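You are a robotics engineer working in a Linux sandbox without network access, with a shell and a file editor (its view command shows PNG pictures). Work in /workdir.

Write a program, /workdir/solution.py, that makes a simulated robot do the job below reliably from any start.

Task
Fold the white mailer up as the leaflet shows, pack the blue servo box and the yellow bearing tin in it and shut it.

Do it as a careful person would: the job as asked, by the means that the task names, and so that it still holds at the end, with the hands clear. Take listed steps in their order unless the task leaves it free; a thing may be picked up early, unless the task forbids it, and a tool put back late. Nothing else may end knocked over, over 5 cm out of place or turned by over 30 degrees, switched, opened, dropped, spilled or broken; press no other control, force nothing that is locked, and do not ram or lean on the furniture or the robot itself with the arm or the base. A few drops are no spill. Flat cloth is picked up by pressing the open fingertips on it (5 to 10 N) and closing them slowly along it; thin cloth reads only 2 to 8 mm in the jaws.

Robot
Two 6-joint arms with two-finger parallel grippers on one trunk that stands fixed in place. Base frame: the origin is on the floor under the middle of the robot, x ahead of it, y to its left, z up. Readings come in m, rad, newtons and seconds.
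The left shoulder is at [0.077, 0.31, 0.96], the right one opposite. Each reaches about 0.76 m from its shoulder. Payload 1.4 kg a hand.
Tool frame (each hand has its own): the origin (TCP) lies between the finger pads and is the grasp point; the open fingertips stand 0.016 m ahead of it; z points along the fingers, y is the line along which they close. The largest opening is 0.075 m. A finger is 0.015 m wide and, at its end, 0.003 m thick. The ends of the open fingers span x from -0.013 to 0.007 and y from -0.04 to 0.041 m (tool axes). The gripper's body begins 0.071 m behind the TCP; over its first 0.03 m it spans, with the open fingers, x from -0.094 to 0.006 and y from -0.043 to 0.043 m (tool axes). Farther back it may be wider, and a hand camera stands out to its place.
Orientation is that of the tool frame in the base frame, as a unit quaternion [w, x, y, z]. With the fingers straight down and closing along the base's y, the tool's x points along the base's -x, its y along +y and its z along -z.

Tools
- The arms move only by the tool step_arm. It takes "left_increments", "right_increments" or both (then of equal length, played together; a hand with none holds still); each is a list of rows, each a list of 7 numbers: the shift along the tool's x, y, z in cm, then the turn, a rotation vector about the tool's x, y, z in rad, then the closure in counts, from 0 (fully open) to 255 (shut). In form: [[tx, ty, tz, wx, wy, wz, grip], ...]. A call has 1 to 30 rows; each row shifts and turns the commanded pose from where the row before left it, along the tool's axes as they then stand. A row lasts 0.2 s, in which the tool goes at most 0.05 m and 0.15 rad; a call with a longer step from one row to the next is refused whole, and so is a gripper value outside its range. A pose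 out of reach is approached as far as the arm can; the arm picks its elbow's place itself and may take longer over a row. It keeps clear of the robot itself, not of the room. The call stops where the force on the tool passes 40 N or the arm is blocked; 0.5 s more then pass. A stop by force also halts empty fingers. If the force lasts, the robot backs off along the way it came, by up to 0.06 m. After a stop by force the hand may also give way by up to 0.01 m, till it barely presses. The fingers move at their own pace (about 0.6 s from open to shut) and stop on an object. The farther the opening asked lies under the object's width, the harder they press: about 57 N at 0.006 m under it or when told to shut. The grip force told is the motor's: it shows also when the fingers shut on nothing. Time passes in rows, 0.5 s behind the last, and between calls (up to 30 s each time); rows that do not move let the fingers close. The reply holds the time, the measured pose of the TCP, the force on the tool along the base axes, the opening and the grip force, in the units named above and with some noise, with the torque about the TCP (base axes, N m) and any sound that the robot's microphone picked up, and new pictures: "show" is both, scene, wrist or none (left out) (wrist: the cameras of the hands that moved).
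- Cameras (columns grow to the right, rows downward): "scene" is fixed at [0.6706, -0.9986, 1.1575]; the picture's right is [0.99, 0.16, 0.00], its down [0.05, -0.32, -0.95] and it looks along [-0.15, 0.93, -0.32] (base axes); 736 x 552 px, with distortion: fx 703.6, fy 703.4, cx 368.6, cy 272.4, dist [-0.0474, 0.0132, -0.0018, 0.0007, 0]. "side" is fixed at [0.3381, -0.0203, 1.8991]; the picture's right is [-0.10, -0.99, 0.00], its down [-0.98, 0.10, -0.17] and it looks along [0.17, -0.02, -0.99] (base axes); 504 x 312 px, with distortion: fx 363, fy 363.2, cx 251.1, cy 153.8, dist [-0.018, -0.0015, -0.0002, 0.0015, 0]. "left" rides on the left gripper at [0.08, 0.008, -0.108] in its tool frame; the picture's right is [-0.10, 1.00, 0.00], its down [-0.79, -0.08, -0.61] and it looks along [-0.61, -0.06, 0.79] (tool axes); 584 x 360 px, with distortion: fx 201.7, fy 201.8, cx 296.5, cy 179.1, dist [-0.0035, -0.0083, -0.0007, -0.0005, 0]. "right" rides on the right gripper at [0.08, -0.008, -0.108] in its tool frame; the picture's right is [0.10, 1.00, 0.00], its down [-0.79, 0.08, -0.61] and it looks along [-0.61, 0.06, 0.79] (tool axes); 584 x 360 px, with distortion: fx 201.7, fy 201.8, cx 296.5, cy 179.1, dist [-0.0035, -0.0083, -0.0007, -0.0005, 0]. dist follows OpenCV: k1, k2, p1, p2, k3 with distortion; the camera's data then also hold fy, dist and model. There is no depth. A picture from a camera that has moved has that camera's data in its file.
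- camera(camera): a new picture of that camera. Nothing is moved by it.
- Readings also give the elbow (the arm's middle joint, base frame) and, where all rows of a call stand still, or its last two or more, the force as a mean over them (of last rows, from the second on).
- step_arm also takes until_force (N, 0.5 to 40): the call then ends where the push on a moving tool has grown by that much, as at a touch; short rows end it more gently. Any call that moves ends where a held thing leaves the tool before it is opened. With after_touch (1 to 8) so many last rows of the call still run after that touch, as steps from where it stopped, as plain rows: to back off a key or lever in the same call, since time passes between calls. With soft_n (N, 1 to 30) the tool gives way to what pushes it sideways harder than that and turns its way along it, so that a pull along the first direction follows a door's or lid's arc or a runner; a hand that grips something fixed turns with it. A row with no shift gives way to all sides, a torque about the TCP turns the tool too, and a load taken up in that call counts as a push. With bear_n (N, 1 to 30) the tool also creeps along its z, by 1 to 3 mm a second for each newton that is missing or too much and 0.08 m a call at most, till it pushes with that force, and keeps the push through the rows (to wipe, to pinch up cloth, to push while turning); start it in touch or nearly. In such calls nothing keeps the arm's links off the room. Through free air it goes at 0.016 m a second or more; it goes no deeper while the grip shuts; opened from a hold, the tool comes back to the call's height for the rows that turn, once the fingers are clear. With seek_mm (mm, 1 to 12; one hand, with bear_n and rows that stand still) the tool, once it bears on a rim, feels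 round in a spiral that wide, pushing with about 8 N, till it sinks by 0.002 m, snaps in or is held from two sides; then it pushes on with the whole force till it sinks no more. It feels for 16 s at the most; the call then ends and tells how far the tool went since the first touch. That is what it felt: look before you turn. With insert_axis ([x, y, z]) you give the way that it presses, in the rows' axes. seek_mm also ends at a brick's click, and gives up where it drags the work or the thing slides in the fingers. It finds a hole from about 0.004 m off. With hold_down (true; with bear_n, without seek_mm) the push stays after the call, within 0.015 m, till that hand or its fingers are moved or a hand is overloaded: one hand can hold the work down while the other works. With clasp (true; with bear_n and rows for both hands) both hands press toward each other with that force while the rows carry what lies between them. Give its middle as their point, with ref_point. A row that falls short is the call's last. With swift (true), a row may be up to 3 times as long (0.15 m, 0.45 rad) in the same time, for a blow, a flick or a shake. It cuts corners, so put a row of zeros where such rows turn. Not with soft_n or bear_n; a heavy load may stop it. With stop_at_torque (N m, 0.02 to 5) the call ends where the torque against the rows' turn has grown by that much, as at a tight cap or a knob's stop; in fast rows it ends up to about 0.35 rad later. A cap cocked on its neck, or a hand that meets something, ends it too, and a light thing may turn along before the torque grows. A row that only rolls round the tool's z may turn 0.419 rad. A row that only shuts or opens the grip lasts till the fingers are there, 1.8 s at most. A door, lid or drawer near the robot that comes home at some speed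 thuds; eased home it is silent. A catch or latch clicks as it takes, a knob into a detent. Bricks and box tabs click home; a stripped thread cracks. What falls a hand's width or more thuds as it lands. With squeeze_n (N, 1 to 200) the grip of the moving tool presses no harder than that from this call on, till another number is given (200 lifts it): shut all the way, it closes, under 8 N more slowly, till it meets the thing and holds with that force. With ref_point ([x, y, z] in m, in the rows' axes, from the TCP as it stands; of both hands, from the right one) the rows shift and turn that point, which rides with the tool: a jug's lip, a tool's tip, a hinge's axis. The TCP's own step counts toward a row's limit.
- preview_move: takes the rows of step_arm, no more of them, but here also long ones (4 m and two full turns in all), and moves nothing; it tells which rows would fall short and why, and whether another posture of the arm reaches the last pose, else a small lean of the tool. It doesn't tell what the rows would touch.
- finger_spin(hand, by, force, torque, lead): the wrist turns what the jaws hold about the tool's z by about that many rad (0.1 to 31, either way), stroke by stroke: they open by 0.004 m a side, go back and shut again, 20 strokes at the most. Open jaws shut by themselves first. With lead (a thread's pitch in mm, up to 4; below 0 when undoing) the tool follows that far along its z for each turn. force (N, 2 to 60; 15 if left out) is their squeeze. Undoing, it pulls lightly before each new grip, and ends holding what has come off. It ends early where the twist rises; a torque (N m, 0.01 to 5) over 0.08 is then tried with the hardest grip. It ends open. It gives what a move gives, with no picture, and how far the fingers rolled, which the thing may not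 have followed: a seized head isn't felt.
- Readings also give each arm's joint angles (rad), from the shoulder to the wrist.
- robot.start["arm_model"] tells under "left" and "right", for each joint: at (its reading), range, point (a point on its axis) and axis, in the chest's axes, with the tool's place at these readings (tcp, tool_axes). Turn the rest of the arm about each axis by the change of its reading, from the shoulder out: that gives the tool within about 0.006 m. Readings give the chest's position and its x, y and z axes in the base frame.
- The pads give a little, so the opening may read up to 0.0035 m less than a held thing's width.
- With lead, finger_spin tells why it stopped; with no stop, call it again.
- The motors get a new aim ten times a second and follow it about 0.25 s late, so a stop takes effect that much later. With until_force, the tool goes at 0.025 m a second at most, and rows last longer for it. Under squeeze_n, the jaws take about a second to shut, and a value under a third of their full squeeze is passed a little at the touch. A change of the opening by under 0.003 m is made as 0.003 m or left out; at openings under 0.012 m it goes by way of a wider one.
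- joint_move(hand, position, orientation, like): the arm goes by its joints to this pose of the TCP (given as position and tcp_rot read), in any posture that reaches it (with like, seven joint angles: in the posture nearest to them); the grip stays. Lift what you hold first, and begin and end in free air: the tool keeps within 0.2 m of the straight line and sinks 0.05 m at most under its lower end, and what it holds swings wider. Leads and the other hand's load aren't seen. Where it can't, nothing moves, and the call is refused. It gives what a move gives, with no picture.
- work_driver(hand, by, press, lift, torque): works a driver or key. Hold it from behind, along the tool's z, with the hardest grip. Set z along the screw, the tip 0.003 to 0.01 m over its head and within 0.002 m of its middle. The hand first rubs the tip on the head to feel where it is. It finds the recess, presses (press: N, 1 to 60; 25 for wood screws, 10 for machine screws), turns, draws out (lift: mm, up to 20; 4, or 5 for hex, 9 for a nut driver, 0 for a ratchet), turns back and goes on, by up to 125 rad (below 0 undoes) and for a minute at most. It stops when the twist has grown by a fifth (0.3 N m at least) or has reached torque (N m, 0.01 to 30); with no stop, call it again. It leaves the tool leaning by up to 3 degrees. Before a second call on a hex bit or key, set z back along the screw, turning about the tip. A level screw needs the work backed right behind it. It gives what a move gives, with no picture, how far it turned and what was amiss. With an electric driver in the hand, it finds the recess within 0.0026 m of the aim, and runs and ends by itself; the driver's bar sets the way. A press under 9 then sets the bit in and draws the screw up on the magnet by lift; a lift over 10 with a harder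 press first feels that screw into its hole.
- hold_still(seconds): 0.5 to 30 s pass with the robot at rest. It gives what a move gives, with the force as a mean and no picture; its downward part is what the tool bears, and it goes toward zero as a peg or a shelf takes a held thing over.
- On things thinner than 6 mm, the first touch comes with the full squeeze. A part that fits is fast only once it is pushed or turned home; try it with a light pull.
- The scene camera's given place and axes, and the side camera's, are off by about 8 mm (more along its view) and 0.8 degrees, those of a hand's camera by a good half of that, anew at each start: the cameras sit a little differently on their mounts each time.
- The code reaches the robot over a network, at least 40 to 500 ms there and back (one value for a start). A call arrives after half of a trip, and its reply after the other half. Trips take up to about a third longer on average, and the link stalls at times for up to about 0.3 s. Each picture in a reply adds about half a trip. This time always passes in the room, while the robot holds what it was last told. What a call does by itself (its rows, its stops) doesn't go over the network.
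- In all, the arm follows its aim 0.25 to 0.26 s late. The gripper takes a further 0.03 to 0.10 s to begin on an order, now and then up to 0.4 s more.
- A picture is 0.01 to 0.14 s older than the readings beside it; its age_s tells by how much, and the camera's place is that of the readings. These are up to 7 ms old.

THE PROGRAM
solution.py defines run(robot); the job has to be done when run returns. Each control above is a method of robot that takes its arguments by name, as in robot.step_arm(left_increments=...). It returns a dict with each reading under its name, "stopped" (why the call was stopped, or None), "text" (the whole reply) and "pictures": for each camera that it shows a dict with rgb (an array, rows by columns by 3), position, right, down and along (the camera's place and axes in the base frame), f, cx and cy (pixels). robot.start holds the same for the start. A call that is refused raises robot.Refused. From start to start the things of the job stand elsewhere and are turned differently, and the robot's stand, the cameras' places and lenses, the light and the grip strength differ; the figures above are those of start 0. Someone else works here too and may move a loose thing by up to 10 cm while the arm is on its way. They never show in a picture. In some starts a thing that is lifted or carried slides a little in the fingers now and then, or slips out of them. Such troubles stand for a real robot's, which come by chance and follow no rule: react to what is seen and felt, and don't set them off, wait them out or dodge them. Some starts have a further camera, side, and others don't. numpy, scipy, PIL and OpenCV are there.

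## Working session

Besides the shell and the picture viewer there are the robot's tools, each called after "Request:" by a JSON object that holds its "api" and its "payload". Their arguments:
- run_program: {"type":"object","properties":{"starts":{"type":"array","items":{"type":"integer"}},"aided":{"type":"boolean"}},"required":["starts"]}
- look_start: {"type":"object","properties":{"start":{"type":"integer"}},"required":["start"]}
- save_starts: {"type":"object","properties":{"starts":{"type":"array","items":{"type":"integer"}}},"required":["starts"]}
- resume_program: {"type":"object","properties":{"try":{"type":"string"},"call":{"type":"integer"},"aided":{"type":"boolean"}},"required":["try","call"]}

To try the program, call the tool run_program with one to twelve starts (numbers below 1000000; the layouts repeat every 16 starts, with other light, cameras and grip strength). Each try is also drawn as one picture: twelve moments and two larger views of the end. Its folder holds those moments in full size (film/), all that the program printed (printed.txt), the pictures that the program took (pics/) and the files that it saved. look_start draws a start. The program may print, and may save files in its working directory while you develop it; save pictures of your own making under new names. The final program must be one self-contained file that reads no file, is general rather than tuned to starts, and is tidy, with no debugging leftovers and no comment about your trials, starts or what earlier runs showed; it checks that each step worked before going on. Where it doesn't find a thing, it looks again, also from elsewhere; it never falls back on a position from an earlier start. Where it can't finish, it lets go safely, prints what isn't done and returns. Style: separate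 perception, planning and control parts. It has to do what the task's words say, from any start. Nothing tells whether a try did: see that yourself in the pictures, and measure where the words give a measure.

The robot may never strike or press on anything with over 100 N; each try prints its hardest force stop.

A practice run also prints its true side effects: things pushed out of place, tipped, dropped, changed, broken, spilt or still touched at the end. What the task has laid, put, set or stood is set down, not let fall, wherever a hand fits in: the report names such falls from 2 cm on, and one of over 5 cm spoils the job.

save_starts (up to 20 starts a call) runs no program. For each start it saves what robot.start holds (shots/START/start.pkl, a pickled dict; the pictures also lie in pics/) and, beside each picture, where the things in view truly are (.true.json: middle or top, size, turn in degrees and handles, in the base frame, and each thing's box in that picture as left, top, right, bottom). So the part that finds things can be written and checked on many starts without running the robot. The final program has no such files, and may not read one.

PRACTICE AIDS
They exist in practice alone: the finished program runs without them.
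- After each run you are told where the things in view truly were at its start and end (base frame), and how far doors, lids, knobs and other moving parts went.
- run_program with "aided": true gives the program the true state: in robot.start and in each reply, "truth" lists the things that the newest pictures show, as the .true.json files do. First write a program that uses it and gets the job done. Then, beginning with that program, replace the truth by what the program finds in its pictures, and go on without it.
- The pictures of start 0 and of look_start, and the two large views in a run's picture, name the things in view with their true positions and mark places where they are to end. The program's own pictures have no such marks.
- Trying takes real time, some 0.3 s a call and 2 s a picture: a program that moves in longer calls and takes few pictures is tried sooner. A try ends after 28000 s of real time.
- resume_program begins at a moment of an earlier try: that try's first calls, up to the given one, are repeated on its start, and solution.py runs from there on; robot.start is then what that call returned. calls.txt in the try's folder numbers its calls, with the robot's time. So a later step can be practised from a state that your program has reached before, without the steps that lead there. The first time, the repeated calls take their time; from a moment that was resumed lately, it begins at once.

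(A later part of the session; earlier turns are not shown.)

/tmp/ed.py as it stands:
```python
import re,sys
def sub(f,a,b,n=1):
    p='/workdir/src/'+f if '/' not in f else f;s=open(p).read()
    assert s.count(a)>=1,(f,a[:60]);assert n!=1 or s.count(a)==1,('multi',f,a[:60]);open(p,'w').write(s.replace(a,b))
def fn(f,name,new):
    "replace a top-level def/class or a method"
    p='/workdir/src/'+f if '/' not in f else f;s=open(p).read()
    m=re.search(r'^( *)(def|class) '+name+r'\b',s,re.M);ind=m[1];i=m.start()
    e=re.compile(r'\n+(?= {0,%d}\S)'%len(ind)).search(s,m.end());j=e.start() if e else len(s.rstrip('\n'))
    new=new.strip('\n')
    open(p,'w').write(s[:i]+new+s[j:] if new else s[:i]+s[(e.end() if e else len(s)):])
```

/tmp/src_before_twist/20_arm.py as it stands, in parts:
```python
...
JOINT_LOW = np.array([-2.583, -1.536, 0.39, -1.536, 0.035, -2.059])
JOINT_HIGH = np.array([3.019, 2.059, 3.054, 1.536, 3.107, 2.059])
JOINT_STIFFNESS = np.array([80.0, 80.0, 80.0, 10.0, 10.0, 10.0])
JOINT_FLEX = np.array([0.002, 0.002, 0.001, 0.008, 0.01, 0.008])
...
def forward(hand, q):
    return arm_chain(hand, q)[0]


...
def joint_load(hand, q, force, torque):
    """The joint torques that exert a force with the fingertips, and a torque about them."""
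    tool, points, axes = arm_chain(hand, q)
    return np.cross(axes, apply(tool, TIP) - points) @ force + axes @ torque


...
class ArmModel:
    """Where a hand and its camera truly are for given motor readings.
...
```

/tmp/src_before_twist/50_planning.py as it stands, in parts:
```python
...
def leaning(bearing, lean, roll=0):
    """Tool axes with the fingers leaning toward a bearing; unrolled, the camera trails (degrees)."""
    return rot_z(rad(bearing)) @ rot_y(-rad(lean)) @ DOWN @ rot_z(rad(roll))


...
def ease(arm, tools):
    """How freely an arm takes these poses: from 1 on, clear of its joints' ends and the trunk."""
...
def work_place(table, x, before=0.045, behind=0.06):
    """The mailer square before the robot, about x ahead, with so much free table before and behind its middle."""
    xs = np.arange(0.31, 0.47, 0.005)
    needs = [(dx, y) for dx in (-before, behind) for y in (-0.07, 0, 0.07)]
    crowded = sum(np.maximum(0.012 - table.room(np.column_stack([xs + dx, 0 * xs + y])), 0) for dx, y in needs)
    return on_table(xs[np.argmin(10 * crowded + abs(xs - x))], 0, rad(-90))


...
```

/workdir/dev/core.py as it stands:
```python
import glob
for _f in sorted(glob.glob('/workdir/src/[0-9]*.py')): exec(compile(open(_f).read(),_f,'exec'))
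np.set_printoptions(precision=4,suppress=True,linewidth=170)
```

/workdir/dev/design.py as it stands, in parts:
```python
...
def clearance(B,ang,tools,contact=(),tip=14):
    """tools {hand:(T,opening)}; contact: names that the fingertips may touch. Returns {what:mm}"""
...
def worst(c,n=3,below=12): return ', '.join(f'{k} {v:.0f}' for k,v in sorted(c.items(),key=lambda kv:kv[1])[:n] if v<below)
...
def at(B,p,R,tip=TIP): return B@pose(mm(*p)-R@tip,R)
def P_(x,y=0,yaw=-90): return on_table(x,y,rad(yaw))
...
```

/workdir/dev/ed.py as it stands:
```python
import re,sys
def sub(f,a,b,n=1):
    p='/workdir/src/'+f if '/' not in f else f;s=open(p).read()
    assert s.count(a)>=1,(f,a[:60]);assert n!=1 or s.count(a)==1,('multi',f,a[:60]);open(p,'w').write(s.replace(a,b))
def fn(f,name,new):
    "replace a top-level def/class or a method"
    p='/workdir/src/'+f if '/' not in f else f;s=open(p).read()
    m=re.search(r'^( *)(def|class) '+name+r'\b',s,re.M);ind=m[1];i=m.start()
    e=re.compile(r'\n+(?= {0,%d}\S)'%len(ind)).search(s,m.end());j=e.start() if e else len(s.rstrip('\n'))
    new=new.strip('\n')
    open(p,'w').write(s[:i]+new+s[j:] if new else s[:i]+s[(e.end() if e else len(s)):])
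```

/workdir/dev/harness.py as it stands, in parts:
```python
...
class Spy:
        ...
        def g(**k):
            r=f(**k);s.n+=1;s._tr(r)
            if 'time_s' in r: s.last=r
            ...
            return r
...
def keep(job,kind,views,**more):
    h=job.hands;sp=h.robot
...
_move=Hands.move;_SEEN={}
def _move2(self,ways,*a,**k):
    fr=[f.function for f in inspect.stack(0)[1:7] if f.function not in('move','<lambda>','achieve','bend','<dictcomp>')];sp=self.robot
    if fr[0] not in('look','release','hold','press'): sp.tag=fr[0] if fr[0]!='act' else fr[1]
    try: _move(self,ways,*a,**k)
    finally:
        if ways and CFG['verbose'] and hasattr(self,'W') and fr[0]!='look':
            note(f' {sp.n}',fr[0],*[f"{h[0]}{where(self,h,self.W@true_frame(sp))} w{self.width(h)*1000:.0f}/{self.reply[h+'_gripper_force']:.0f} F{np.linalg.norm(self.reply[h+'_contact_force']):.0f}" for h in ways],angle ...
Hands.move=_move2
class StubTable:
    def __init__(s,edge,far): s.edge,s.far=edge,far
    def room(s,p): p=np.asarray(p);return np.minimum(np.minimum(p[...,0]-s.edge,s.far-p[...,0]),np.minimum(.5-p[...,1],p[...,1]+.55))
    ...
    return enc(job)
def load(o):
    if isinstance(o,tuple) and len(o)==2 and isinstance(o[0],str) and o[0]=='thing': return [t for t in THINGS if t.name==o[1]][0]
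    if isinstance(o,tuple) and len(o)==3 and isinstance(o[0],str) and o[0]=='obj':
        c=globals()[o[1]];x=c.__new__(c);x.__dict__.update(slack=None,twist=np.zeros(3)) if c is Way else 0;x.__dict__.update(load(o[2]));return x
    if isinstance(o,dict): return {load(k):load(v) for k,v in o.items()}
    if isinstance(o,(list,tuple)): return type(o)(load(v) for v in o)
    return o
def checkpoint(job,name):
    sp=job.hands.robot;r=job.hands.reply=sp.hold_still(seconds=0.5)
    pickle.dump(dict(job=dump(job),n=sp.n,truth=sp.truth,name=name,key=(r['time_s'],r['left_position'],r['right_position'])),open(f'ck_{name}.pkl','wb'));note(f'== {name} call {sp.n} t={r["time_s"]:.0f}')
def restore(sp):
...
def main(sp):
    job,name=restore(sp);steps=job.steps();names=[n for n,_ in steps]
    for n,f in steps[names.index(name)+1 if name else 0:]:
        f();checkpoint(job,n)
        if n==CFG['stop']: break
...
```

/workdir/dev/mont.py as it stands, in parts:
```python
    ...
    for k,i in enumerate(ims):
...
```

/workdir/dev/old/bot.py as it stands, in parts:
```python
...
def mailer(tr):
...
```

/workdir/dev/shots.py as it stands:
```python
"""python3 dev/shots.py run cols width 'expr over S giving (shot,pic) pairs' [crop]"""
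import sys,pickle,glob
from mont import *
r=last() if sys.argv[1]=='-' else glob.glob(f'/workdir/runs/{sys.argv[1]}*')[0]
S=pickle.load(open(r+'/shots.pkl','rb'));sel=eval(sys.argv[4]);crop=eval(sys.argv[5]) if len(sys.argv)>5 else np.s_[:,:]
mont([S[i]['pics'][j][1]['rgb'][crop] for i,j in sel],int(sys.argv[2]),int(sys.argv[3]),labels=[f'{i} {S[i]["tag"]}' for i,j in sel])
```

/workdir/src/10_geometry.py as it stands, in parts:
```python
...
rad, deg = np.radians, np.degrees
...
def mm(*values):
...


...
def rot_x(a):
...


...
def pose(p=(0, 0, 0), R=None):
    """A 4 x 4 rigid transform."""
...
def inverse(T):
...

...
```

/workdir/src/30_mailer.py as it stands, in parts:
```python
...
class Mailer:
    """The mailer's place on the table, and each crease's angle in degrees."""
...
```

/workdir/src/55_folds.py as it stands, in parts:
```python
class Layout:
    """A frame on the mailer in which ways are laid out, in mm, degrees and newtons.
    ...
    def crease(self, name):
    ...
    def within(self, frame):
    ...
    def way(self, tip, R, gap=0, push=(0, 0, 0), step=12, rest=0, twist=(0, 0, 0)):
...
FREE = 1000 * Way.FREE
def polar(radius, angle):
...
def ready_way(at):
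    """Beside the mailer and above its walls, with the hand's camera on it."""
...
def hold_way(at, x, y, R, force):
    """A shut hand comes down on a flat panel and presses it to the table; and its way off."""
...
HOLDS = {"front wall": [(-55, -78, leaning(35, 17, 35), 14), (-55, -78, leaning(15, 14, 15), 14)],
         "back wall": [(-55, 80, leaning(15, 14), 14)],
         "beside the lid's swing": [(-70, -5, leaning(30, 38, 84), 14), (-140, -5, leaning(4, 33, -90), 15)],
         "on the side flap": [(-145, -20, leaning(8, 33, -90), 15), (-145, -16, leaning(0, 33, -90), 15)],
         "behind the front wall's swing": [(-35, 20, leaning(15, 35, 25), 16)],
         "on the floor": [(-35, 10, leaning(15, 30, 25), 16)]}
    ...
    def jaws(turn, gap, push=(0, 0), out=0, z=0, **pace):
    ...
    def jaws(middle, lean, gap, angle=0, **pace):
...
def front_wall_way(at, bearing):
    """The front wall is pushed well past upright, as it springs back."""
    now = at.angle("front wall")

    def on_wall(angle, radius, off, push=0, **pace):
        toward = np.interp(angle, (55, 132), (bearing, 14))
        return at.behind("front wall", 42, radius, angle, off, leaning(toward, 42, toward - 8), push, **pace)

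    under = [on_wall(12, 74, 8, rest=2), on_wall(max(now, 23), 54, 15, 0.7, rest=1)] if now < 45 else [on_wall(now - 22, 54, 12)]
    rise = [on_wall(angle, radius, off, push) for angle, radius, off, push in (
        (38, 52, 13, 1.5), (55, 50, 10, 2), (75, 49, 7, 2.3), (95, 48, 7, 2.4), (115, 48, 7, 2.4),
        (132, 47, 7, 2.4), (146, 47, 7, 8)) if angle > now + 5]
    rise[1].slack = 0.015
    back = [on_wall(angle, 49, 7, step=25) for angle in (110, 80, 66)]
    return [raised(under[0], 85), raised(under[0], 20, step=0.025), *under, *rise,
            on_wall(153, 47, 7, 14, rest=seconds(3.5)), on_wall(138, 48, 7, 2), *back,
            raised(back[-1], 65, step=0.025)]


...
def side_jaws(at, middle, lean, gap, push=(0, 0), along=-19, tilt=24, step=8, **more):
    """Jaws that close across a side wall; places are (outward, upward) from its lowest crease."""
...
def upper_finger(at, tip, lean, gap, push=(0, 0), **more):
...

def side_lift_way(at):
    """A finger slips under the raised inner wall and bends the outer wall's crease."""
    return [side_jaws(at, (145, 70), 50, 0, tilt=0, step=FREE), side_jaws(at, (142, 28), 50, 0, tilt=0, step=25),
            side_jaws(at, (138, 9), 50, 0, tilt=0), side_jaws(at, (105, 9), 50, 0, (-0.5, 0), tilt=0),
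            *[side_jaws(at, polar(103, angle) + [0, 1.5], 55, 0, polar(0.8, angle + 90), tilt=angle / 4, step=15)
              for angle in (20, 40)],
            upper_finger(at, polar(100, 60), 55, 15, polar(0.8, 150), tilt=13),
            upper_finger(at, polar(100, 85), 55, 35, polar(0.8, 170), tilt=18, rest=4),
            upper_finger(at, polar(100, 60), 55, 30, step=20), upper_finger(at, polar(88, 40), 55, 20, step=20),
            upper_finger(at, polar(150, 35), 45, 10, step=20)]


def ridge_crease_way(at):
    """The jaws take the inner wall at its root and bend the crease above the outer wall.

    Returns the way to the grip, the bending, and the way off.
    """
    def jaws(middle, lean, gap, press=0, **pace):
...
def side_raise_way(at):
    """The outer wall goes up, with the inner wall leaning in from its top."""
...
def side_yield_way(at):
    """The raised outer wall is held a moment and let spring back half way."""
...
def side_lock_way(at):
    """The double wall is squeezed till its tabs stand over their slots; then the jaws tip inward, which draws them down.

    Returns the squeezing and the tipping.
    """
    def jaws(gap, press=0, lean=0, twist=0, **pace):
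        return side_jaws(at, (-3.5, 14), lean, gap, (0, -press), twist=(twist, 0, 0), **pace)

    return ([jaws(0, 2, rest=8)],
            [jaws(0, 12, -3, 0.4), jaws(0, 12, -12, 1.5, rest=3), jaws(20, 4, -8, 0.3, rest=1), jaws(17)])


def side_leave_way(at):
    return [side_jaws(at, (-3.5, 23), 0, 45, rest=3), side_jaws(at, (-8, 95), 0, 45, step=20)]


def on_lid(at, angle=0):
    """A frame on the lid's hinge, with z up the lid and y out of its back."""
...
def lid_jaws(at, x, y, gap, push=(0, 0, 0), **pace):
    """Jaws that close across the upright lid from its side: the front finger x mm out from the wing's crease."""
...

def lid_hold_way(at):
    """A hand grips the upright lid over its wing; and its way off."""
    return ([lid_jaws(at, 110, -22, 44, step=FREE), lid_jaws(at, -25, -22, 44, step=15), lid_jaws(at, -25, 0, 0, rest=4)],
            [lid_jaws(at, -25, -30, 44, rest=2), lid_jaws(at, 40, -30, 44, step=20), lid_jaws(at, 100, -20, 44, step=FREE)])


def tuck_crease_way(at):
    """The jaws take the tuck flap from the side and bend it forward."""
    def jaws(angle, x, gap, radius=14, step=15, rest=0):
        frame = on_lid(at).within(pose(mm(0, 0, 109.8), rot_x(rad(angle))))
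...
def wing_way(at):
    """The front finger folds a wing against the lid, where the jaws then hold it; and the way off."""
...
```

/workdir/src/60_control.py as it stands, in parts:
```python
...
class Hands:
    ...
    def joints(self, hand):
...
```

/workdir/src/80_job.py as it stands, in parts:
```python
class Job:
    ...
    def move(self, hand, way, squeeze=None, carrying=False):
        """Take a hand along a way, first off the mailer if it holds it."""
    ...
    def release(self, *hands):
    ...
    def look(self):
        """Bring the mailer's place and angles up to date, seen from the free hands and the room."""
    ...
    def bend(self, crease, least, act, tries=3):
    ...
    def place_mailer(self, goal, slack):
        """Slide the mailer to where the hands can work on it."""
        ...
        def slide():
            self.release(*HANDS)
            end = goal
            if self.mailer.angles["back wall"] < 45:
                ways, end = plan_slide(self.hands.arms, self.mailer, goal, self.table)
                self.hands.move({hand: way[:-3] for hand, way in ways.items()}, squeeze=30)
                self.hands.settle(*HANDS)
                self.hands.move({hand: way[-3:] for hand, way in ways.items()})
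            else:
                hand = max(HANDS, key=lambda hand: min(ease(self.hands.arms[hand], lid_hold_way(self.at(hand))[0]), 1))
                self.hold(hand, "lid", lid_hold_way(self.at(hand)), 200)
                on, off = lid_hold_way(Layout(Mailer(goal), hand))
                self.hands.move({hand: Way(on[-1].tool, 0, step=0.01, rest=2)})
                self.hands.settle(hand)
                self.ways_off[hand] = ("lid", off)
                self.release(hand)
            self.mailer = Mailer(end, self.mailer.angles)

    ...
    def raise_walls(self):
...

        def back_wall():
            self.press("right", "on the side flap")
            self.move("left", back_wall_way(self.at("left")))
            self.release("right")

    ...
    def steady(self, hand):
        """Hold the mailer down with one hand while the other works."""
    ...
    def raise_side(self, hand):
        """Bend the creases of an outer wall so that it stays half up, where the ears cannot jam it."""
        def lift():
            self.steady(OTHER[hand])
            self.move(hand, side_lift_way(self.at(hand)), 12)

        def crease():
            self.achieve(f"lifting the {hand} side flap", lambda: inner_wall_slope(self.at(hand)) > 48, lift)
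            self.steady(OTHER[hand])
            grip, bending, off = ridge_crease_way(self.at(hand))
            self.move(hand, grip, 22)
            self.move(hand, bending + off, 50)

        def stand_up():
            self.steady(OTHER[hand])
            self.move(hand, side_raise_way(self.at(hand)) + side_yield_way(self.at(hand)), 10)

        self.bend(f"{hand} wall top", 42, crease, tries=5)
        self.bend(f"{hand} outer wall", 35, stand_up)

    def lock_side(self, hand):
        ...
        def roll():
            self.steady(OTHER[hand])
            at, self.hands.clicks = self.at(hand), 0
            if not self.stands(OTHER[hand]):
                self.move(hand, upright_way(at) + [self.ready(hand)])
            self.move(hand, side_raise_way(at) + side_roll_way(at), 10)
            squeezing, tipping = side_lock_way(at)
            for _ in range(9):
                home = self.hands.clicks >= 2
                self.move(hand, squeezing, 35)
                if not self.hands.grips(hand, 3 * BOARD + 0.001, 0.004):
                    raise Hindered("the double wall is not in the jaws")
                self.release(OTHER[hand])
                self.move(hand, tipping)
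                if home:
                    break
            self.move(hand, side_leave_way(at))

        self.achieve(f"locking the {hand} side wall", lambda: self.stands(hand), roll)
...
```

```bash
cd /workdir/dev; cat >> design.py <<'E'
def ck(run,name):
    import pickle;src=open('/workdir/dev/harness.py').read();g=globals();g['DevJob']=Job;g['StubTable']=type('StubTable',(),{});exec(src[src.index('def load('):src.index('def checkpoint')],g)
    return load(pickle.load(open(f'/workdir/runs/{run}/ck_{name}.pkl','rb'))['job'])
def cmd(arm,w):
    q=arm.joints(w.tool);return forward(arm.hand,q+joint_load(arm.hand,q,w.push,w.twist)*(1/JOINT_STIFFNESS+JOINT_FLEX))
E
cat > t.py <<'E'
from design import *
job=ck('103_start23','tip');arm=job.hands.arms['right']
print(job.mailer.place[:3,3])
on=hold_way(job.at('right'),*HOLDS["beside the lid's swing"][1])[0];print([round(ease(arm,[w]),1) for w in on],[round(ease(arm,[cmd(arm,w)]),1) for w in on])
arm=ArmModel('right',np.eye(4));B=P_(.30);A={'left inner wall':25,'right inner wall':25,'front wall':23};M=Mailer(B,A);res=[]
for x,y in((-140,-40),(-140,-20),(-120,-35),(-85,-35),(-140,0)):
 for b in(-20,0,20):
  for lean in(15,25,35,45):
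   for roll in(0,30,-30,-60,60,-110,110,150,180,-150):
    on=hold_way(Layout(M,'right'),x,y,leaning(b,lean,roll),14)[0];e=min(ease(arm,on),ease(arm,[cmd(arm,on[-1])]))
    if e<1.2: continue
    cs=[clearance(B,{**A,'back wall':a},{'right':(on[-1].tool,0)},('floor','right outer wall')) for a in(60,90,112)]
    c={k:min(c.get(k,99) for c in cs) for c0 in cs for k in c0 if k[2:] not in('shelf','reach')}
    res.append((min(c.values()),e,x,y,b,lean,roll,worst(c,2,30)))
for r in sorted(res,reverse=True)[:8]: print(*[round(v,1) if not isinstance(v,str) else v for v in r])
E
python3 t.py | sed 's/np.float64//g'; cd ..; for s in 20 22; do echo "## $s"; sed 's/  */ /g;s/\[ /[/g' runs/103_start$s/log.txt | awk '/== tip/{p=1} /== walls/{p=0} p' | cut -c1-130 | tail -n +12| grep -v gather; done
```

```text
[0.3008 0.036  0.74  ]
[(0.7), (0.6), (0.6), (0.6)] [(0.5), (0.7), (0.7), (-0.1)]
6.8 1.5 -140 -20 20 15 -150 r:right wall top 7, r:right lid wing 8
6.5 2.2 -140 0 0 15 -150 r:right lid wing 7, r:right wall top 7
6.5 2.6 -140 -20 -20 15 180 r:tuck flap 7, r:right wall top 7
3.2 1.9 -140 -40 -20 15 180 r:right lid wing 3, r:right wall top 7
1.6 2.3 -140 0 0 25 -150 r:right inner wall 2, r:right wall top 6
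1.6 1.5 -140 -20 0 25 -150 r:right inner wall 2, r:right wall top 6
1.4 2.1 -140 0 20 25 -150 r:right inner wall 1, r:right wall top 6
1.4 1.3 -140 -20 20 25 -150 r:right inner wall 1, r:right wall top 6
## 20
 154 slide l[-63 57 118] w2/56 F3 @412,-6,-91
 155 settle l[-63 58 119] w2/56 F2 @413,-7,-91 tilt 1
 156 release l[-198 -11 138] w0/41 F2 LLW=10 @413,-7,-91
 162 hold r[38 15 11] w0/16 F24 BW=85 @413,-7,-90
 164 front_wall l[-54 -59 10] w0/41 F4 FW=101 BW=82 @423,-4,-96
 165 back_off l[-92 -78 96] w20/0 F3 FW=57 @426,-4,-97
 166 back_off r[43 -37 102] w0/16 F4 @427,-3,-97
 172 hold l[-63 58 117] w2/56 F3 BW=88 LLW=3 @423,-3,-97
 173 slide l[-64 57 117] w2/56 F2 @412,-6,-91
 174 settle l[-64 57 118] w2/56 F2 @413,-8,-91
 175 release l[-197 7 139] w0/43 F2 LLW=10 @413,-8,-91
 181 hold r[37 16 11] w0/16 F23 BW=85 @413,-8,-91
 184 front_wall l[-42 -85 108] w0/43 F2 FW=80 LFE=-3 RFE=-3 @413,-7,-91
## 22
 171 slide l[-61 61 119] w2/56 F2 @406,10,-89
 172 settle l[-60 62 119] w2/55 F5 @408,10,-89
 173 release l[-206 -23 139] w0/39 F2 LLW=12 @408,9,-89
 179 hold r[38 19 9] w0/18 F21 BW=84 @408,9,-89
 181 front_wall l[-54 -55 10] w0/39 F1 FW=100 @417,11,-94
 182 back_off l[-90 -74 97] w20/0 F2 FW=56 BW=81 @419,12,-95
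 183 back_off r[43 -33 104] w0/17 F3 @420,13,-95
 189 hold l[-87 60 116] w2/55 F1 BW=87 LLW=3 @408,-7,-98
 190 slide l[-86 60 117] w2/54 F3 @404,-11,-92
 191 settle l[-86 61 118] w2/56 F1 @404,-12,-92
 192 release l[-216 1 141] w0/42 F2 LLW=10 @404,-13,-92
 198 hold l[-62 60 120] w2/55 F2 LLW=3 @400,-14,-92
 199 slide l[-62 61 119] w2/55 F1 @407,8,-89
 200 settle l[-62 61 120] w2/56 F2 @409,9,-89
 201 release l[-169 -22 140] w0/40 F3 LLW=11 @409,9,-89
 207 hold r[37 17 10] w0/17 F17 BW=84 @409,9,-89
 210 front_wall l[-42 -85 109] w0/40 F1 FW=78 @410,9,-89
```

```bash
cd /workdir/dev; python3 - <<'E'
from ed import *
sub('/workdir/dev/harness.py','''    try: _move(self,ways,*a,**k)
''','''    if fr[0] in CFG.get('fine',()) and len(ways)==1 and len(next(iter(ways.values())))>1:
        (h,w),=ways.items()
        for p in w:
            _move2(self,{h:[p]},*a,**k)
            if CFG.get('pics'): keep(CFG['job'],'fine',[self.look(c) for c in CFG['pics']])
        return
    try: _move(self,ways,*a,**k)
''')
sub('/workdir/dev/harness.py',"'bend','<dictcomp>')]","'bend','<dictcomp>','_move2')]")
sub('/workdir/dev/harness.py',"job,name=restore(sp);","job,name=restore(sp);CFG['job']=job;")
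E
cat > x1.py <<'E'
CFG.update(verbose=True,fine=('lift',),pics=('scene','right'))
def main(sp):
    job,name=restore(sp);CFG['job']=job
    def lift(): job.steady('left');job.move('right',side_lift_way(job.at('right')),12)
    lift()
E
cd ..; dev/mk dev/x1.py
```

```text
(no output)
```

Request:
{"api": "resume_program", "payload": {"try": "103_start19", "call": 209, "aided": true}}

```text
start 19: the program ran to its end; ended at 592 s after 33 calls; force stops 0; side effects: parcel is still touched; picture: runs/104_start19/film.png
truly, at the start (base frame, m): white mailer middle [0.394, -0.128, 0.741], turned 23.0 degrees; blue servo box middle [0.42, 0.22, 0.75], turned -29.0 degrees; white mailer inside top [0.393, -0.125, 0.743], turned 23.0 degrees; yellow bearing tin middle [0.482, -0.361, 0.748], turned 75.0 degrees; white mailer lid middle [0.327, 0.028, 0.741], turned to -0.0 degrees (shut 90.0, open 0.0); white mailer left lid wing middle [0.227, -0.014, 0.741], turned to 0.0 degrees (shut 90.0, open 0.0); white mailer tuck flap middle [0.295, 0.102, 0.741], turned to -0.0 degrees (shut 90.0, open 0.0); white mailer back wall middle [0.36, -0.049, 0.741], turned to -0.0 degrees (shut 90.0, open 0.0); white mailer left back ear middle [0.251, -0.098, 0.741], turned to 0.0 degrees (shut 90.0, open 0.0); white mailer right lid wing middle [0.427, 0.072, 0.741], turned to 0.0 degrees (shut 90.0, open 0.0); white mailer right back ear middle [0.471, -0.003, 0.741], turned to 0.0 degrees (shut 90.0, open 0.0); white mailer left outer wall middle [0.277, -0.179, 0.741], turned to -0.0 degrees (shut 90.0, open 0.0); white mailer left wall top middle [0.247, -0.192, 0.741], turned to -0.0 degrees (shut 90.0, open 0.0); white mailer left inner wall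 middle [0.217, -0.205, 0.741], turned to -0.0 degrees (shut 90.0, open 0.0); white mailer right outer wall middle [0.512, -0.078, 0.741], turned to -0.0 degrees (shut 90.0, open 0.0); white mailer left front ear middle [0.318, -0.254, 0.741], turned to -0.0 degrees (shut 90.0, open 0.0)
truly, at the end (base frame, m): white mailer middle [0.396, 0.008, 0.741], turned -89.0 degrees; blue servo box middle [0.408, 0.422, 0.75], turned 21.0 degrees; white mailer inside top [0.4, 0.008, 0.743], turned -89.0 degrees; yellow bearing tin middle [0.468, -0.4, 0.748], turned -15.0 degrees; white mailer left back ear middle [0.434, 0.11, 0.775], turned to 74.5 degrees (shut 90.0, open 0.0); white mailer back wall middle [0.46, 0.009, 0.77], turned to 76.1 degrees (shut 90.0, open 0.0); white mailer left front ear middle [0.351, 0.108, 0.776], turned to 75.9 degrees (shut 90.0, open 0.0); white mailer front wall middle [0.33, 0.006, 0.769], turned to 70.0 degrees (shut 90.0, open 0.0); white mailer left outer wall middle [0.394, 0.136, 0.742], turned to 0.0 degrees (shut 90.0, open 0.0); white mailer right inner wall middle [0.4, -0.175, 0.766], turned to 48.3 degrees (shut 90.0, open 0.0); white mailer left wall top middle [0.393, 0.169, 0.742], turned to -0.1 degrees (shut 90.0, open 0.0); white mailer right wall top middle [0.4, -0.153, 0.744], turned to 0.0 degrees (shut 90.0, open 0.0); white mailer lid middle [0.479, 0.01, 0.852], turned to 1.1 degrees (shut 90.0, open 0.0); white mailer left lid wing middle [0.473, 0.118, 0.854], turned to 10.7 degrees (shut 90.0, open 0.0); white mailer right outer wall middle [0.399, -0.12, 0.742], turned to 1.9 degrees (shut 90.0, open 0.0); white mailer right front ear middle [0.356, -0.092, 0.776], turned to 79.6 degrees (shut 90.0,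 open 0.0)
truly, parts that move: white mailer lid turns from 90 (shut) to 0 (open) degrees: -0 at the start, -0 to 4.1 on the way, 1.1 at the end; white mailer left lid wing turns from 90 (shut) to 0 (open) degrees: 0 at the start, 0 to 31.3 on the way, 10.7 at the end; white mailer tuck flap turns from 90 (shut) to 0 (open) degrees: -0 at the start, -0 to -0 on the way, -0 at the end; white mailer back wall turns from 90 (shut) to 0 (open) degrees: -0 at the start, -0 to 145.6 on the way, 76.1 at the end; white mailer left back ear turns from 90 (shut) to 0 (open) degrees: 0 at the start, -20.1 to 74.6 on the way, 74.5 at the end; white mailer right lid wing turns from 90 (shut) to 0 (open) degrees: 0 at the start, 0 to 0.6 on the way, 0.5 at the end; white mailer right back ear turns from 90 (shut) to 0 (open) degrees: 0 at the start, -20.1 to 72.4 on the way, 72.4 at the end; white mailer left outer wall turns from 90 (shut) to 0 (open) degrees: -0 at the start, -0.1 to 9 on the way, 0 at the end
```

```bash
cd /workdir; dev/lg 1 150; cd dev; python3 shots.py - 3 420 "[(i,0) for i in (4,5,7)]+[(i,1) for i in (4,5,7)]"
```

```text
#### 104_start19
resumed /workdir/runs/103_start19/ck_ears.pkl 0.0006
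 210 lift r[244 -22 70] w0/17 F5 @396,8,-89
 213 lift r[238 -22 26] w0/17 F3 @396,8,-89
 216 lift r[234 -22 8] w0/17 F3 @396,8,-89
 219 lift r[200 -22 9] w0/17 F5 @396,8,-89
 222 lift r[193 -21 37] w0/16 F3 ROW=7 RIW=39 @396,8,-89
 225 lift r[176 -20 69] w0/16 F3 ROW=13 RWT=8 RIW=58 @396,8,-89
 228 lift r[152 -20 82] w15/1 F3 RWT=12 RIW=72 @396,8,-89
 231 lift r[117 -21 87] w35/0 F4 ROW=16 RIW=99 @396,8,-89
 234 lift r[155 -22 75] w29/0 F2 ROW=2 RWT=0 RIW=52 @396,8,-89
 237 lift r[170 -20 50] w20/0 F3 RIW=48 @396,8,-89
 240 lift r[223 -21 85] w11/0 F2 @396,8,-89
END FW=70 BW=76 LFE=76 LBE=74 LLW=11 LIW=24 RFE=80 RBE=72 RIW=48 @396,8,-89 calls 242 real 35 from 20:48:21
```

View /tmp/a.png

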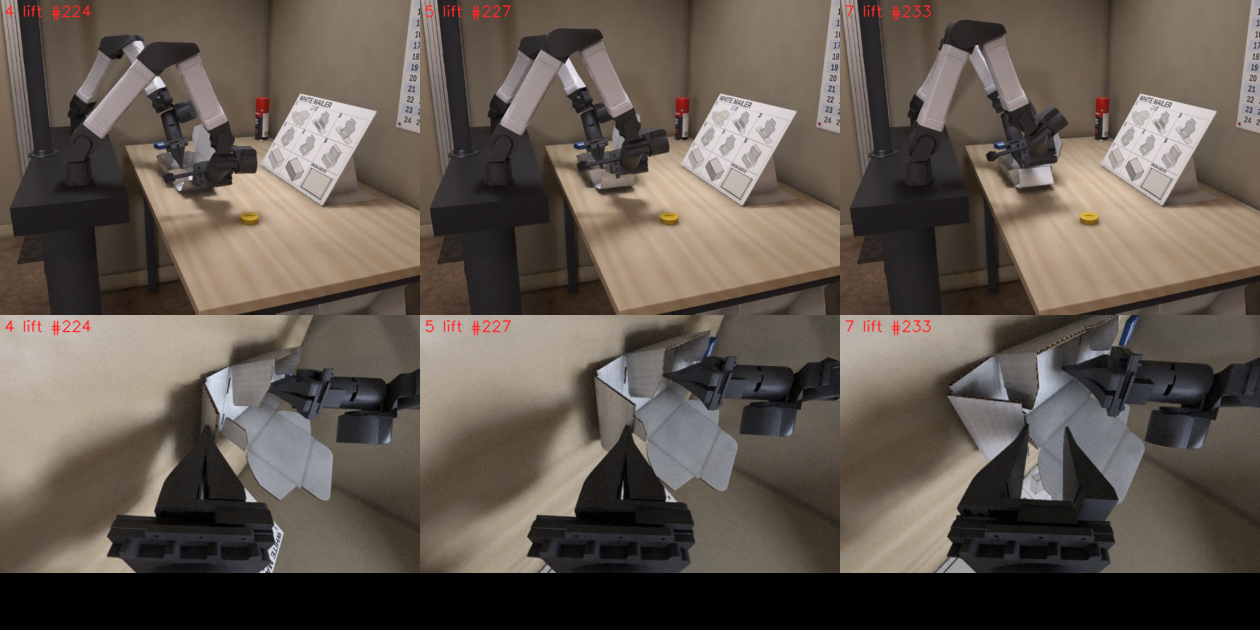

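```bash
cd /workdir/dev; python3 - <<'E'
from ed import *
fn('55_folds.py','side_lift_way','''
def side_lift_way(at):
    """A finger slips under the raised inner wall and bends the outer wall's crease.

    It bears close to the inner wall's root, as that crease would give way otherwise.
    """
    radius = np.interp(at.angle("inner wall"), (25, 50), (84, 74))
    return [side_jaws(at, (145, 70), 50, 0, tilt=0, step=FREE), side_jaws(at, (142, 28), 50, 0, tilt=0, step=25),
            side_jaws(at, (138, 9), 50, 0, tilt=0), side_jaws(at, (radius + 18, 9), 50, 0, (-0.5, 0), tilt=0),
            side_jaws(at, (radius + 3, 15), 56, 0, (-1, 0.5), tilt=0),
            *[side_jaws(at, polar(radius, angle) + [0, 1.5], 60, 0, polar(1.6, angle + 90), tilt=angle / 4, step=12)
              for angle in (20, 40)],
            upper_finger(at, polar(92, 60), 55, 15, polar(0.8, 150), tilt=13),
            upper_finger(at, polar(100, 85), 55, 35, polar(0.8, 170), tilt=18, rest=4),
            upper_finger(at, polar(100, 60), 55, 30, step=20), upper_finger(at, polar(88, 40), 55, 20, step=20),
            upper_finger(at, polar(150, 35), 45, 10, step=20)]
''')
sub('80_job.py','''        self.bend(f"{hand} wall top", 42, crease, tries=5)
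''','''        if self.at(hand).angle("wall top") < 20:
            self.bend(f"{hand} outer wall", 20, lift)
        self.bend(f"{hand} wall top", 42, crease, tries=5)
''')
sub('55_folds.py','''            [jaws(0, 12, -3, 0.4), jaws(0, 12, -12, 1.5, rest=3), jaws(20, 4, -8, 0.3, rest=1), jaws(17)])''',
'''            [jaws(0, 12, -3, 0.4), jaws(0, 12, -12, 1.5, rest=2), jaws(0, 2, -12, 1.5, rest=1), jaws(20, 1, -8, 0.3, rest=1), jaws(17)])''')
fn('55_folds.py','side_leave_way','''
def side_leave_way(at):
    """The jaws open wide enough for a wall that springs apart, and rise."""
    return [side_jaws(at, (-3.5, 23), 0, 75, rest=3), side_jaws(at, (8, 55), 0, 75, step=15), side_jaws(at, (8, 100), 0, 75, step=20)]
''')
sub('80_job.py','''            for _ in range(9):
                home = self.hands.clicks >= 2
                self.move(hand, squeezing, 35)
''','''            self.ways_off[hand] = ("side wall", side_leave_way(at))
            for _ in range(9):
                home = self.hands.clicks >= 2
                self.hands.move({hand: squeezing}, 35)
''')
sub('80_job.py','''                self.move(hand, tipping)
                if home:
                    break
            self.move(hand, side_leave_way(at))
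''','''                self.hands.move({hand: tipping})
                if home:
                    break
            self.release(hand)
''')
sub('55_folds.py','(-140, -5, leaning(4, 33, -90), 15)','(-138, -15, leaning(-10, 15, -165), 15)')
sub('55_folds.py','''(75, 49, 7, 2.3), (95, 48, 7, 2.4), (115, 48, 7, 2.4),
        (132, 47, 7, 2.4)''','''(75, 51, 7, 2.3), (95, 51, 7, 2.4), (115, 51, 7, 2.4),
        (132, 49, 7, 2.4)''')
sub('55_folds.py','''leaning(toward, 42, toward - 8), push, **pace)''','''leaning(toward, 42, toward - 8), push,
                         inward=-0.6 * (0 < push < 3), **pace)''')
fn('55_folds.py','lid_hold_way','''
def lid_hold_way(at):
    """A hand grips the raised lid over its wing; and its way off."""
    if at.angle("back wall") < 70:
        hinge = pose(mm(0, 56.5, 1.5))
        at = at.within(hinge @ pose(R=rot_x(rad(at.angle("back wall") - 90))) @ inverse(hinge))
    return ([lid_jaws(at, 110, -22, 44, step=FREE), lid_jaws(at, -25, -22, 44, step=15), lid_jaws(at, -25, 0, 0, rest=4)],
            [lid_jaws(at, -25, -30, 44, rest=2), lid_jaws(at, 40, -30, 44, step=20), lid_jaws(at, 100, -20, 44, step=FREE)])
''')
sub('80_job.py','lid_hold_way(Layout(Mailer(goal), hand))','lid_hold_way(Layout(Mailer(goal, self.mailer.angles), hand))')
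sub('80_job.py','''        def back_wall():
''','''        def back_wall():
            self.place_mailer(work_place(self.table, 0.40), (45, 45, 12))
''')
E
cat > t.py <<'E'
from design import *
L=ArmModel('left',np.eye(4));R=ArmModel('right',np.eye(4))
for x in(.30,.40):
  for h,arm in(('left',L),('right',R)):
    A={'back wall':54,'front wall':23,'left inner wall':25,'right inner wall':25,'left lid wing':15};M=Mailer(P_(x),A);on,off=lid_hold_way(Layout(M,h))
    print(x,h,[round(ease(arm,[w]),1) for w in on+off],[worst(clearance(M.place,A,{h:(w.tool,w.opening)},('lid',h+' lid wing'),45),2) for w in on+off])
A={'back wall':77,'front wall':72,'left inner wall':25};M=Mailer(P_(.4),A)
print([worst({k:v for k,v in clearance(M.place,{**A,'left inner wall':0},{'left':(w.tool,w.opening)}).items() if 'wall' not in k},1) for w in side_lift_way(Layout(M,'left'))])
E
python3 t.py | sed 's/np.float64//g'
```

```text
0.3 left [(-0.1), (2.7), (2.7), (2.7), (3.0), (0.2)] ['l:reach -2', 'l:left lid wing 3', 'l:left lid wing 3', 'l:left lid wing 5', '', 'l:reach 3']
0.3 right [(-0.1), (2.7), (2.7), (2.7), (3.0), (0.2)] ['r:reach -2', 'r:right lid wing 3', 'r:right lid wing 3', 'r:right lid wing 4', '', 'r:reach 3']
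0.4 left [(-6.9), (-1.2), (-1.2), (-0.2), (-4.9), (-6.6)] ['l:reach -95', 'l:reach -17, l:left lid wing 3', 'l:reach -17, l:left lid wing 3', 'l:reach -3, l:left lid wing 5', 'l:reach -67', 'l:reach -91']
0.4 right [(-6.9), (-1.2), (-1.2), (-0.2), (-4.9), (-6.6)] ['r:reach -95', 'r:reach -17, r:right lid wing 3', 'r:reach -17, r:right lid wing 3', 'r:reach -3, r:right lid wing 4', 'r:reach -67', 'r:reach -91']
['', '', '', '', '', '', '', '', '', '', '', '']
```

```bash
cd /workdir/dev; cat > t.py <<'E'
from design import *
L=ArmModel('left',np.eye(4))
A={'back wall':54,'front wall':23,'left inner wall':25,'right inner wall':25,'left lid wing':15}
hinge=pose(mm(0,56.5,1.5));res=[]
for lean in(30,45,60,75,90):
 for roll in(0,180):
  for z in(40,60,85):
    e=[];c={}
    for x in(.30,.38):
      M=Mailer(P_(x),A);at=on_lid(Layout(M,'left').within(hinge@pose(R=rot_x(rad(-36)))@inverse(hinge)))
      ws=[at.way((-87.3-u,0,z),leaning(0,lean,roll),g) for u,g in((100,44),(40,44),(-25,0))]
      e.append([round(float(ease(L,[w])),1) for w in ws])
    c=[worst(clearance(M.place,A,{'left':(w.tool,w.opening)},('lid','left lid wing'),75),2,8) for w in ws[1:]]
    if min(e[0][2],e[1][2])>0: print(lean,roll,z,e,c)
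E
python3 t.py
```

```text
60 180 40 [[1.2, 3.8, 2.6], [-3.7, -0.7, 2.7]] ['l:reach -9', 'l:left lid wing 3']
60 180 60 [[0.3, 2.8, 2.7], [-6.2, -2.1, 1.4]] ['l:reach -29', '']
75 0 40 [[-1.7, 2.7, 2.2], [-8.0, -2.2, 2.2]] ['l:reach -31', 'l:left lid wing 6']
75 0 60 [[-2.7, 2.2, 2.2], [-8.3, -5.0, 2.2]] ['l:reach -68', 'l:tuck flap 4, l:left lid wing 6']
75 0 85 [[-4.0, 0.8, 2.2], [-8.7, -5.4, 2.2]] ['l:reach -75', 'l:tuck flap -1']
90 0 60 [[-8.7, -8.4, 0.9], [-15.0, -15.0, 1.0]] ['l:reach -207, l:table 1', 'l:table 1, l:left inner wall 1']
90 0 85 [[-9.9, -9.6, 1.3], [-15.6, -15.5, 1.0]] ['l:reach -214', 'l:tuck flap 1, l:left lid wing 6']
```

```bash
cd /workdir/dev; cat > t.py <<'E'
from design import *
L=ArmModel('left',np.eye(4));print(JOINT_LOW,JOINT_HIGH)
for x in(.39,.42):
  M=Mailer(P_(x),{'back wall':85});at=Layout(M,'left')
  on,off=lid_hold_way(at);a,b=wing_way(at)
  for w in [on[0],on[2],*off[1:],a[0],a[1],b[-2],b[-1],ready_way(at)]: print(x,round(ease(L,[w]),1),L.joints(w.tool).round(2))
E
python3 t.py
```

```text
[-2.583 -1.536  0.39  -1.536  0.035 -2.059] [3.019 2.059 3.054 1.536 3.107 2.059]
0.39 6.5 [-0.2   0.84  1.62  1.01  0.56  1.19]
0.39 2.5 [0.15 0.71 1.87 0.31 0.54 1.86]
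0.39 6.1 [-0.02  0.72  1.83  0.62  0.52  1.53]
0.39 6.4 [-0.17  0.83  1.63  0.96  0.55  1.24]
0.39 6.3 [-0.16  0.91  1.47  1.03  0.55  1.26]
0.39 6.1 [-0.01  0.83  1.61  0.72  0.52  1.55]
0.39 5.9 [0.01 0.67 1.93 0.53 0.52 1.59]
0.39 6.4 [-0.18  0.79  1.71  0.93  0.55  1.23]
0.39 4.0 [-0.03  0.41  1.86  0.9   0.84 -0.05]
0.42 5.7 [-0.18  0.93  1.44  1.08  0.55  1.22]
0.42 2.7 [0.14 0.79 1.7  0.41 0.54 1.84]
0.42 6.1 [-0.02  0.81  1.66  0.7   0.52  1.54]
0.42 6.3 [-0.16  0.92  1.45  1.03  0.55  1.26]
0.42 5.2 [-0.15  1.02  1.26  1.12  0.54  1.28]
0.42 6.1 [-0.01  0.93  1.42  0.81  0.52  1.55]
0.42 5.9 [0.01 0.75 1.77 0.6  0.52 1.59]
0.42 6.4 [-0.16  0.88  1.54  1.    0.55  1.25]
0.42 5.2 [-0.03  0.51  1.71  0.95  0.84 -0.04]
```

```bash
cd /workdir/dev; python3 - <<'E'
from ed import *
fn('55_folds.py','lid_hold_way','''
def lid_hold_way(at):
    """A hand grips the raised lid over its wing; and its way off."""
    hinge, slant = pose(mm(0, 56.5, 1.5)), at.angle("back wall") - 90 if at.angle("back wall") < 70 else 0
    lid = at.within(hinge @ pose(R=rot_x(rad(slant))) @ inverse(hinge))
    return ([lid_jaws(at, 110, -22, 44, step=FREE), lid_jaws(lid, 62, -22, 44, step=FREE),
             lid_jaws(lid, -25, -22, 44, step=15), lid_jaws(lid, -25, 0, 0, rest=4)],
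            [lid_jaws(lid, -25, -30, 44, rest=2), lid_jaws(lid, 50, -30, 44, step=20), lid_jaws(at, 100, -20, 44, step=FREE)])
''')
sub('80_job.py','''            self.place_mailer(work_place(self.table, 0.40), (45, 45, 12))
''','''            if self.mailer.place[0, 3] < 0.345:
                self.place_mailer(work_place(self.table, 0.36), (14, 45, 12))
''')
E
cat > x1.py <<'E'
CFG.update(verbose=True,stop='right')
E
cd ..; dev/mk dev/x1.py
```

```text
(no output)
```

Request:
{"api": "resume_program", "payload": {"try": "103_start19", "call": 209, "aided": true}}

```text
start 19: the program ran to its end; ended at 880 s after 94 calls; force stops 0; side effects: none; picture: runs/105_start19/film.png
truly, at the start (base frame, m): white mailer middle [0.394, -0.128, 0.741], turned 23.0 degrees; blue servo box middle [0.42, 0.22, 0.75], turned -29.0 degrees; white mailer inside top [0.393, -0.125, 0.743], turned 23.0 degrees; yellow bearing tin middle [0.482, -0.361, 0.748], turned 75.0 degrees; white mailer lid middle [0.327, 0.028, 0.741], turned to -0.0 degrees (shut 90.0, open 0.0); white mailer left lid wing middle [0.227, -0.014, 0.741], turned to 0.0 degrees (shut 90.0, open 0.0); white mailer tuck flap middle [0.295, 0.102, 0.741], turned to -0.0 degrees (shut 90.0, open 0.0); white mailer back wall middle [0.36, -0.049, 0.741], turned to -0.0 degrees (shut 90.0, open 0.0); white mailer left back ear middle [0.251, -0.098, 0.741], turned to 0.0 degrees (shut 90.0, open 0.0); white mailer right lid wing middle [0.427, 0.072, 0.741], turned to 0.0 degrees (shut 90.0, open 0.0); white mailer right back ear middle [0.471, -0.003, 0.741], turned to 0.0 degrees (shut 90.0, open 0.0); white mailer left outer wall middle [0.277, -0.179, 0.741], turned to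 -0.0 degrees (shut 90.0, open 0.0); white mailer left wall top middle [0.247, -0.192, 0.741], turned to -0.0 degrees (shut 90.0, open 0.0); white mailer left inner wall middle [0.217, -0.205, 0.741], turned to -0.0 degrees (shut 90.0, open 0.0); white mailer right outer wall middle [0.512, -0.078, 0.741], turned to -0.0 degrees (shut 90.0, open 0.0); white mailer left front ear middle [0.318, -0.254, 0.741], turned to -0.0 degrees (shut 90.0, open 0.0)
truly, at the end (base frame, m): white mailer middle [0.394, 0.007, 0.741], turned -87.0 degrees; blue servo box middle [0.408, 0.422, 0.75], turned 21.0 degrees; white mailer inside top [0.398, 0.007, 0.743], turned -87.0 degrees; yellow bearing tin middle [0.468, -0.4, 0.748], turned -15.0 degrees; white mailer left lid wing middle [0.443, 0.118, 0.856], turned to 9.9 degrees (shut 90.0, open 0.0); white mailer right lid wing middle [0.458, -0.098, 0.856], turned to 0.4 degrees (shut 90.0, open 0.0); white mailer right wall top middle [0.399, -0.088, 0.801], turned to 81.9 degrees (shut 90.0, open 0.0); white mailer left wall top middle [0.389, 0.102, 0.801], turned to 76.7 degrees (shut 90.0, open 0.0); white mailer right outer wall middle [0.399, -0.091, 0.771], turned to 89.6 degrees (shut 90.0, open 0.0); white mailer right inner wall middle [0.399, -0.084, 0.772], turned to 97.4 degrees (shut 90.0, open 0.0); white mailer left outer wall middle [0.389, 0.105, 0.771], turned to 89.7 degrees (shut 90.0, open 0.0); white mailer left inner wall middle [0.389, 0.098, 0.773], turned to 102.4 degrees (shut 90.0, open 0.0); white mailer left back ear middle [0.421, 0.104, 0.77], turned to 89.5 degrees (shut 90.0, open 0.0); white mailer lid middle [0.452, 0.01, 0.855], turned to -0.2 degrees (shut 90.0, open 0.0); white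 mailer tuck flap middle [0.454, 0.01, 0.936], turned to -1.1 degrees (shut 90.0, open 0.0); white mailer front wall middle [0.337, 0.004, 0.771], turned to 89.3 degrees (shut 90.0, open 0.0)
truly, parts that move: white mailer lid turns from 90 (shut) to 0 (open) degrees: -0 at the start, -0.6 to 1.4 on the way, -0.2 at the end; white mailer left lid wing turns from 90 (shut) to 0 (open) degrees: 0 at the start, 0 to 10.8 on the way, 9.9 at the end; white mailer tuck flap turns from 90 (shut) to 0 (open) degrees: -0 at the start, -1.1 to -0 on the way, -1.1 at the end; white mailer back wall turns from 90 (shut) to 0 (open) degrees: -0 at the start, -0 to 89.3 on the way, 89.3 at the end; white mailer left back ear turns from 90 (shut) to 0 (open) degrees: 0 at the start, 0 to 92.7 on the way, 89.5 at the end; white mailer right lid wing turns from 90 (shut) to 0 (open) degrees: 0 at the start, 0 to 0.5 on the way, 0.4 at the end; white mailer right back ear turns from 90 (shut) to 0 (open) degrees: 0 at the start, 0 to 89.8 on the way, 89.5 at the end; white mailer left outer wall turns from 90 (shut) to 0 (open) degrees: -0 at the start, -0.1 to 90.5 on the way, 89.7 at the end
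```

```bash
cd /workdir; dev/lg 1 130 "gather|LOOK|left the tool" | sed 's/ @39[0-9],.*//'
```

```text
#### 105_start19
resumed /workdir/runs/103_start19/ck_ears.pkl 0.0006
 211 lift r[224 -23 84] w11/0 F3 ROW=25
 217 crease r[158 -42 3] w5/21 F15 ROW=-0 RWT=29 RIW=50
 219 crease r[162 -49 102] w35/0 F1 ROW=10 RWT=43 RIW=36
 225 stand_up r[198 -51 94] w68/0 F4 ROW=16 RWT=34 @400,14,-88
 231 stand_up r[194 -45 94] w68/0 F3 BW=73 RBE=84 ROW=44 RWT=43 @402,16,-88
 236 release l[-190 -26 138] w0/35 F2 RBE=72 @402,15,-88
 237 hold r[34 3 9] w0/17 F20 @402,15,-88
 239 lift l[-224 -20 83] w11/0 F2 LFE=80 LBE=81 LOW=33 @402,15,-88
 245 crease l[-161 -38 3] w3/21 F13 LBE=75 LOW=-0 LWT=63 LIW=13 @402,15,-88
 247 crease l[-163 -45 102] w35/0 F4 LOW=12 LWT=49 LIW=27 @402,15,-88
 253 stand_up l[-196 -45 92] w68/0 F4 LBE=84 LOW=46 @403,13,-88
== sides call 258 t=718
 262 roll l[-188 -21 139] w0/18 F3 FW=79 BW=84 LBE=75 RBE=77 ROW=37 @402,14,-87
 265 roll l[-88 -13 19] w28/4 F7 BW=79 LFE=89 LBE=89 LOW=89 LIW=107 RBE=72 @402,14,-87
 266 roll l[-96 -14 19] w9/27 F2 LWT=55 LIW=123 @403,14,-87
 267 release r[194 -31 137] w0/17 F1 LWT=58 ROW=35 @402,14,-87
 268 roll l[-94 -17 13] w17/1 F4 FW=82 LWT=63 LIW=108
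 269 roll l[-97 -17 12] w8/35 F2 BW=82 LIW=115
 270 roll l[-94 -19 13] w17/0 F4 LWT=67 LIW=105
 271 roll l[-96 -19 13] w9/32 F3 LWT=70 LIW=110 @400,11,-89
 272 roll l[-95 -21 14] w16/0 F3 LIW=105 @401,12,-89
 273 roll l[-98 -21 14] w9/34 F3 LIW=111 @402,10,-88
 274 roll l[-93 -22 13] w17/0 F5 LIW=108 @402,15,-90
 275 roll l[-97 -21 13] w9/34 F1 @404,11,-88
 276 roll l[-93 -21 14] w17/0 F5 LWT=73 @402,14,-89
 277 roll l[-97 -22 14] w9/34 F1 @403,11,-89
 #278 heard: click, click
 278 roll l[-95 -21 14] w18/0 F3 FW=87 BW=86 LWT=77 LIW=103 ROW=32 @403,13,-89
 279 roll l[-97 -21 14] w9/34 F1 @405,11,-88
 280 roll l[-94 -25 13] w17/0 F4 @404,14,-90
 281 release l[-189 -34 139] w0/10 F2 RBE=79 @404,14,-90
== left call 287 t=827
 288 hold l[-38 9 10] w0/9 F20 @404,14,-90
 291 roll r[88 -23 10] w28/1 F2 RFE=89 RBE=89 ROW=89 RWT=90 RIW=73 @404,14,-90
 292 roll r[93 -24 11] w9/34 F1 RWT=70 RIW=110 @404,14,-90
 293 release l[-191 -22 139] w0/10 F3 @404,13,-89
 #294 heard: click, click
 294 roll r[91 -24 10] w17/0 F3 BW=89 RWT=80 RIW=99
 295 roll r[94 -25 10] w9/34 F1 @401,9,-89
 296 roll r[91 -20 10] w15/0 F5
 297 release r[184 -28 137] w0/9 F3
== right call 303 t=880
END FW=89 BW=89 LFE=90 LBE=90 LLW=10 LOW=90 LWT=77 LIW=102 RFE=90 RBE=90 ROW=90 RWT=82 RIW=97
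```

```bash
cd /workdir/dev; cat > x1.py <<'E'
CFG.update(verbose=True,fine=('lift','stand'))
def main(sp):
    job,name=restore(sp);CFG['job']=job;hand='right'
    def lift(): job.steady('left');job.move('right',side_lift_way(job.at('right')),12)
    lift();job.look()
    grip, bending, off = ridge_crease_way(job.at(hand));job.move(hand, grip, 22);job.move(hand, bending + off, 50);job.look()
    def stand(): job.move(hand, side_raise_way(job.at(hand)) + side_yield_way(job.at(hand)), 10)
    stand()
E
cd ..; dev/mk dev/x1.py
```

```text
(no output)
```

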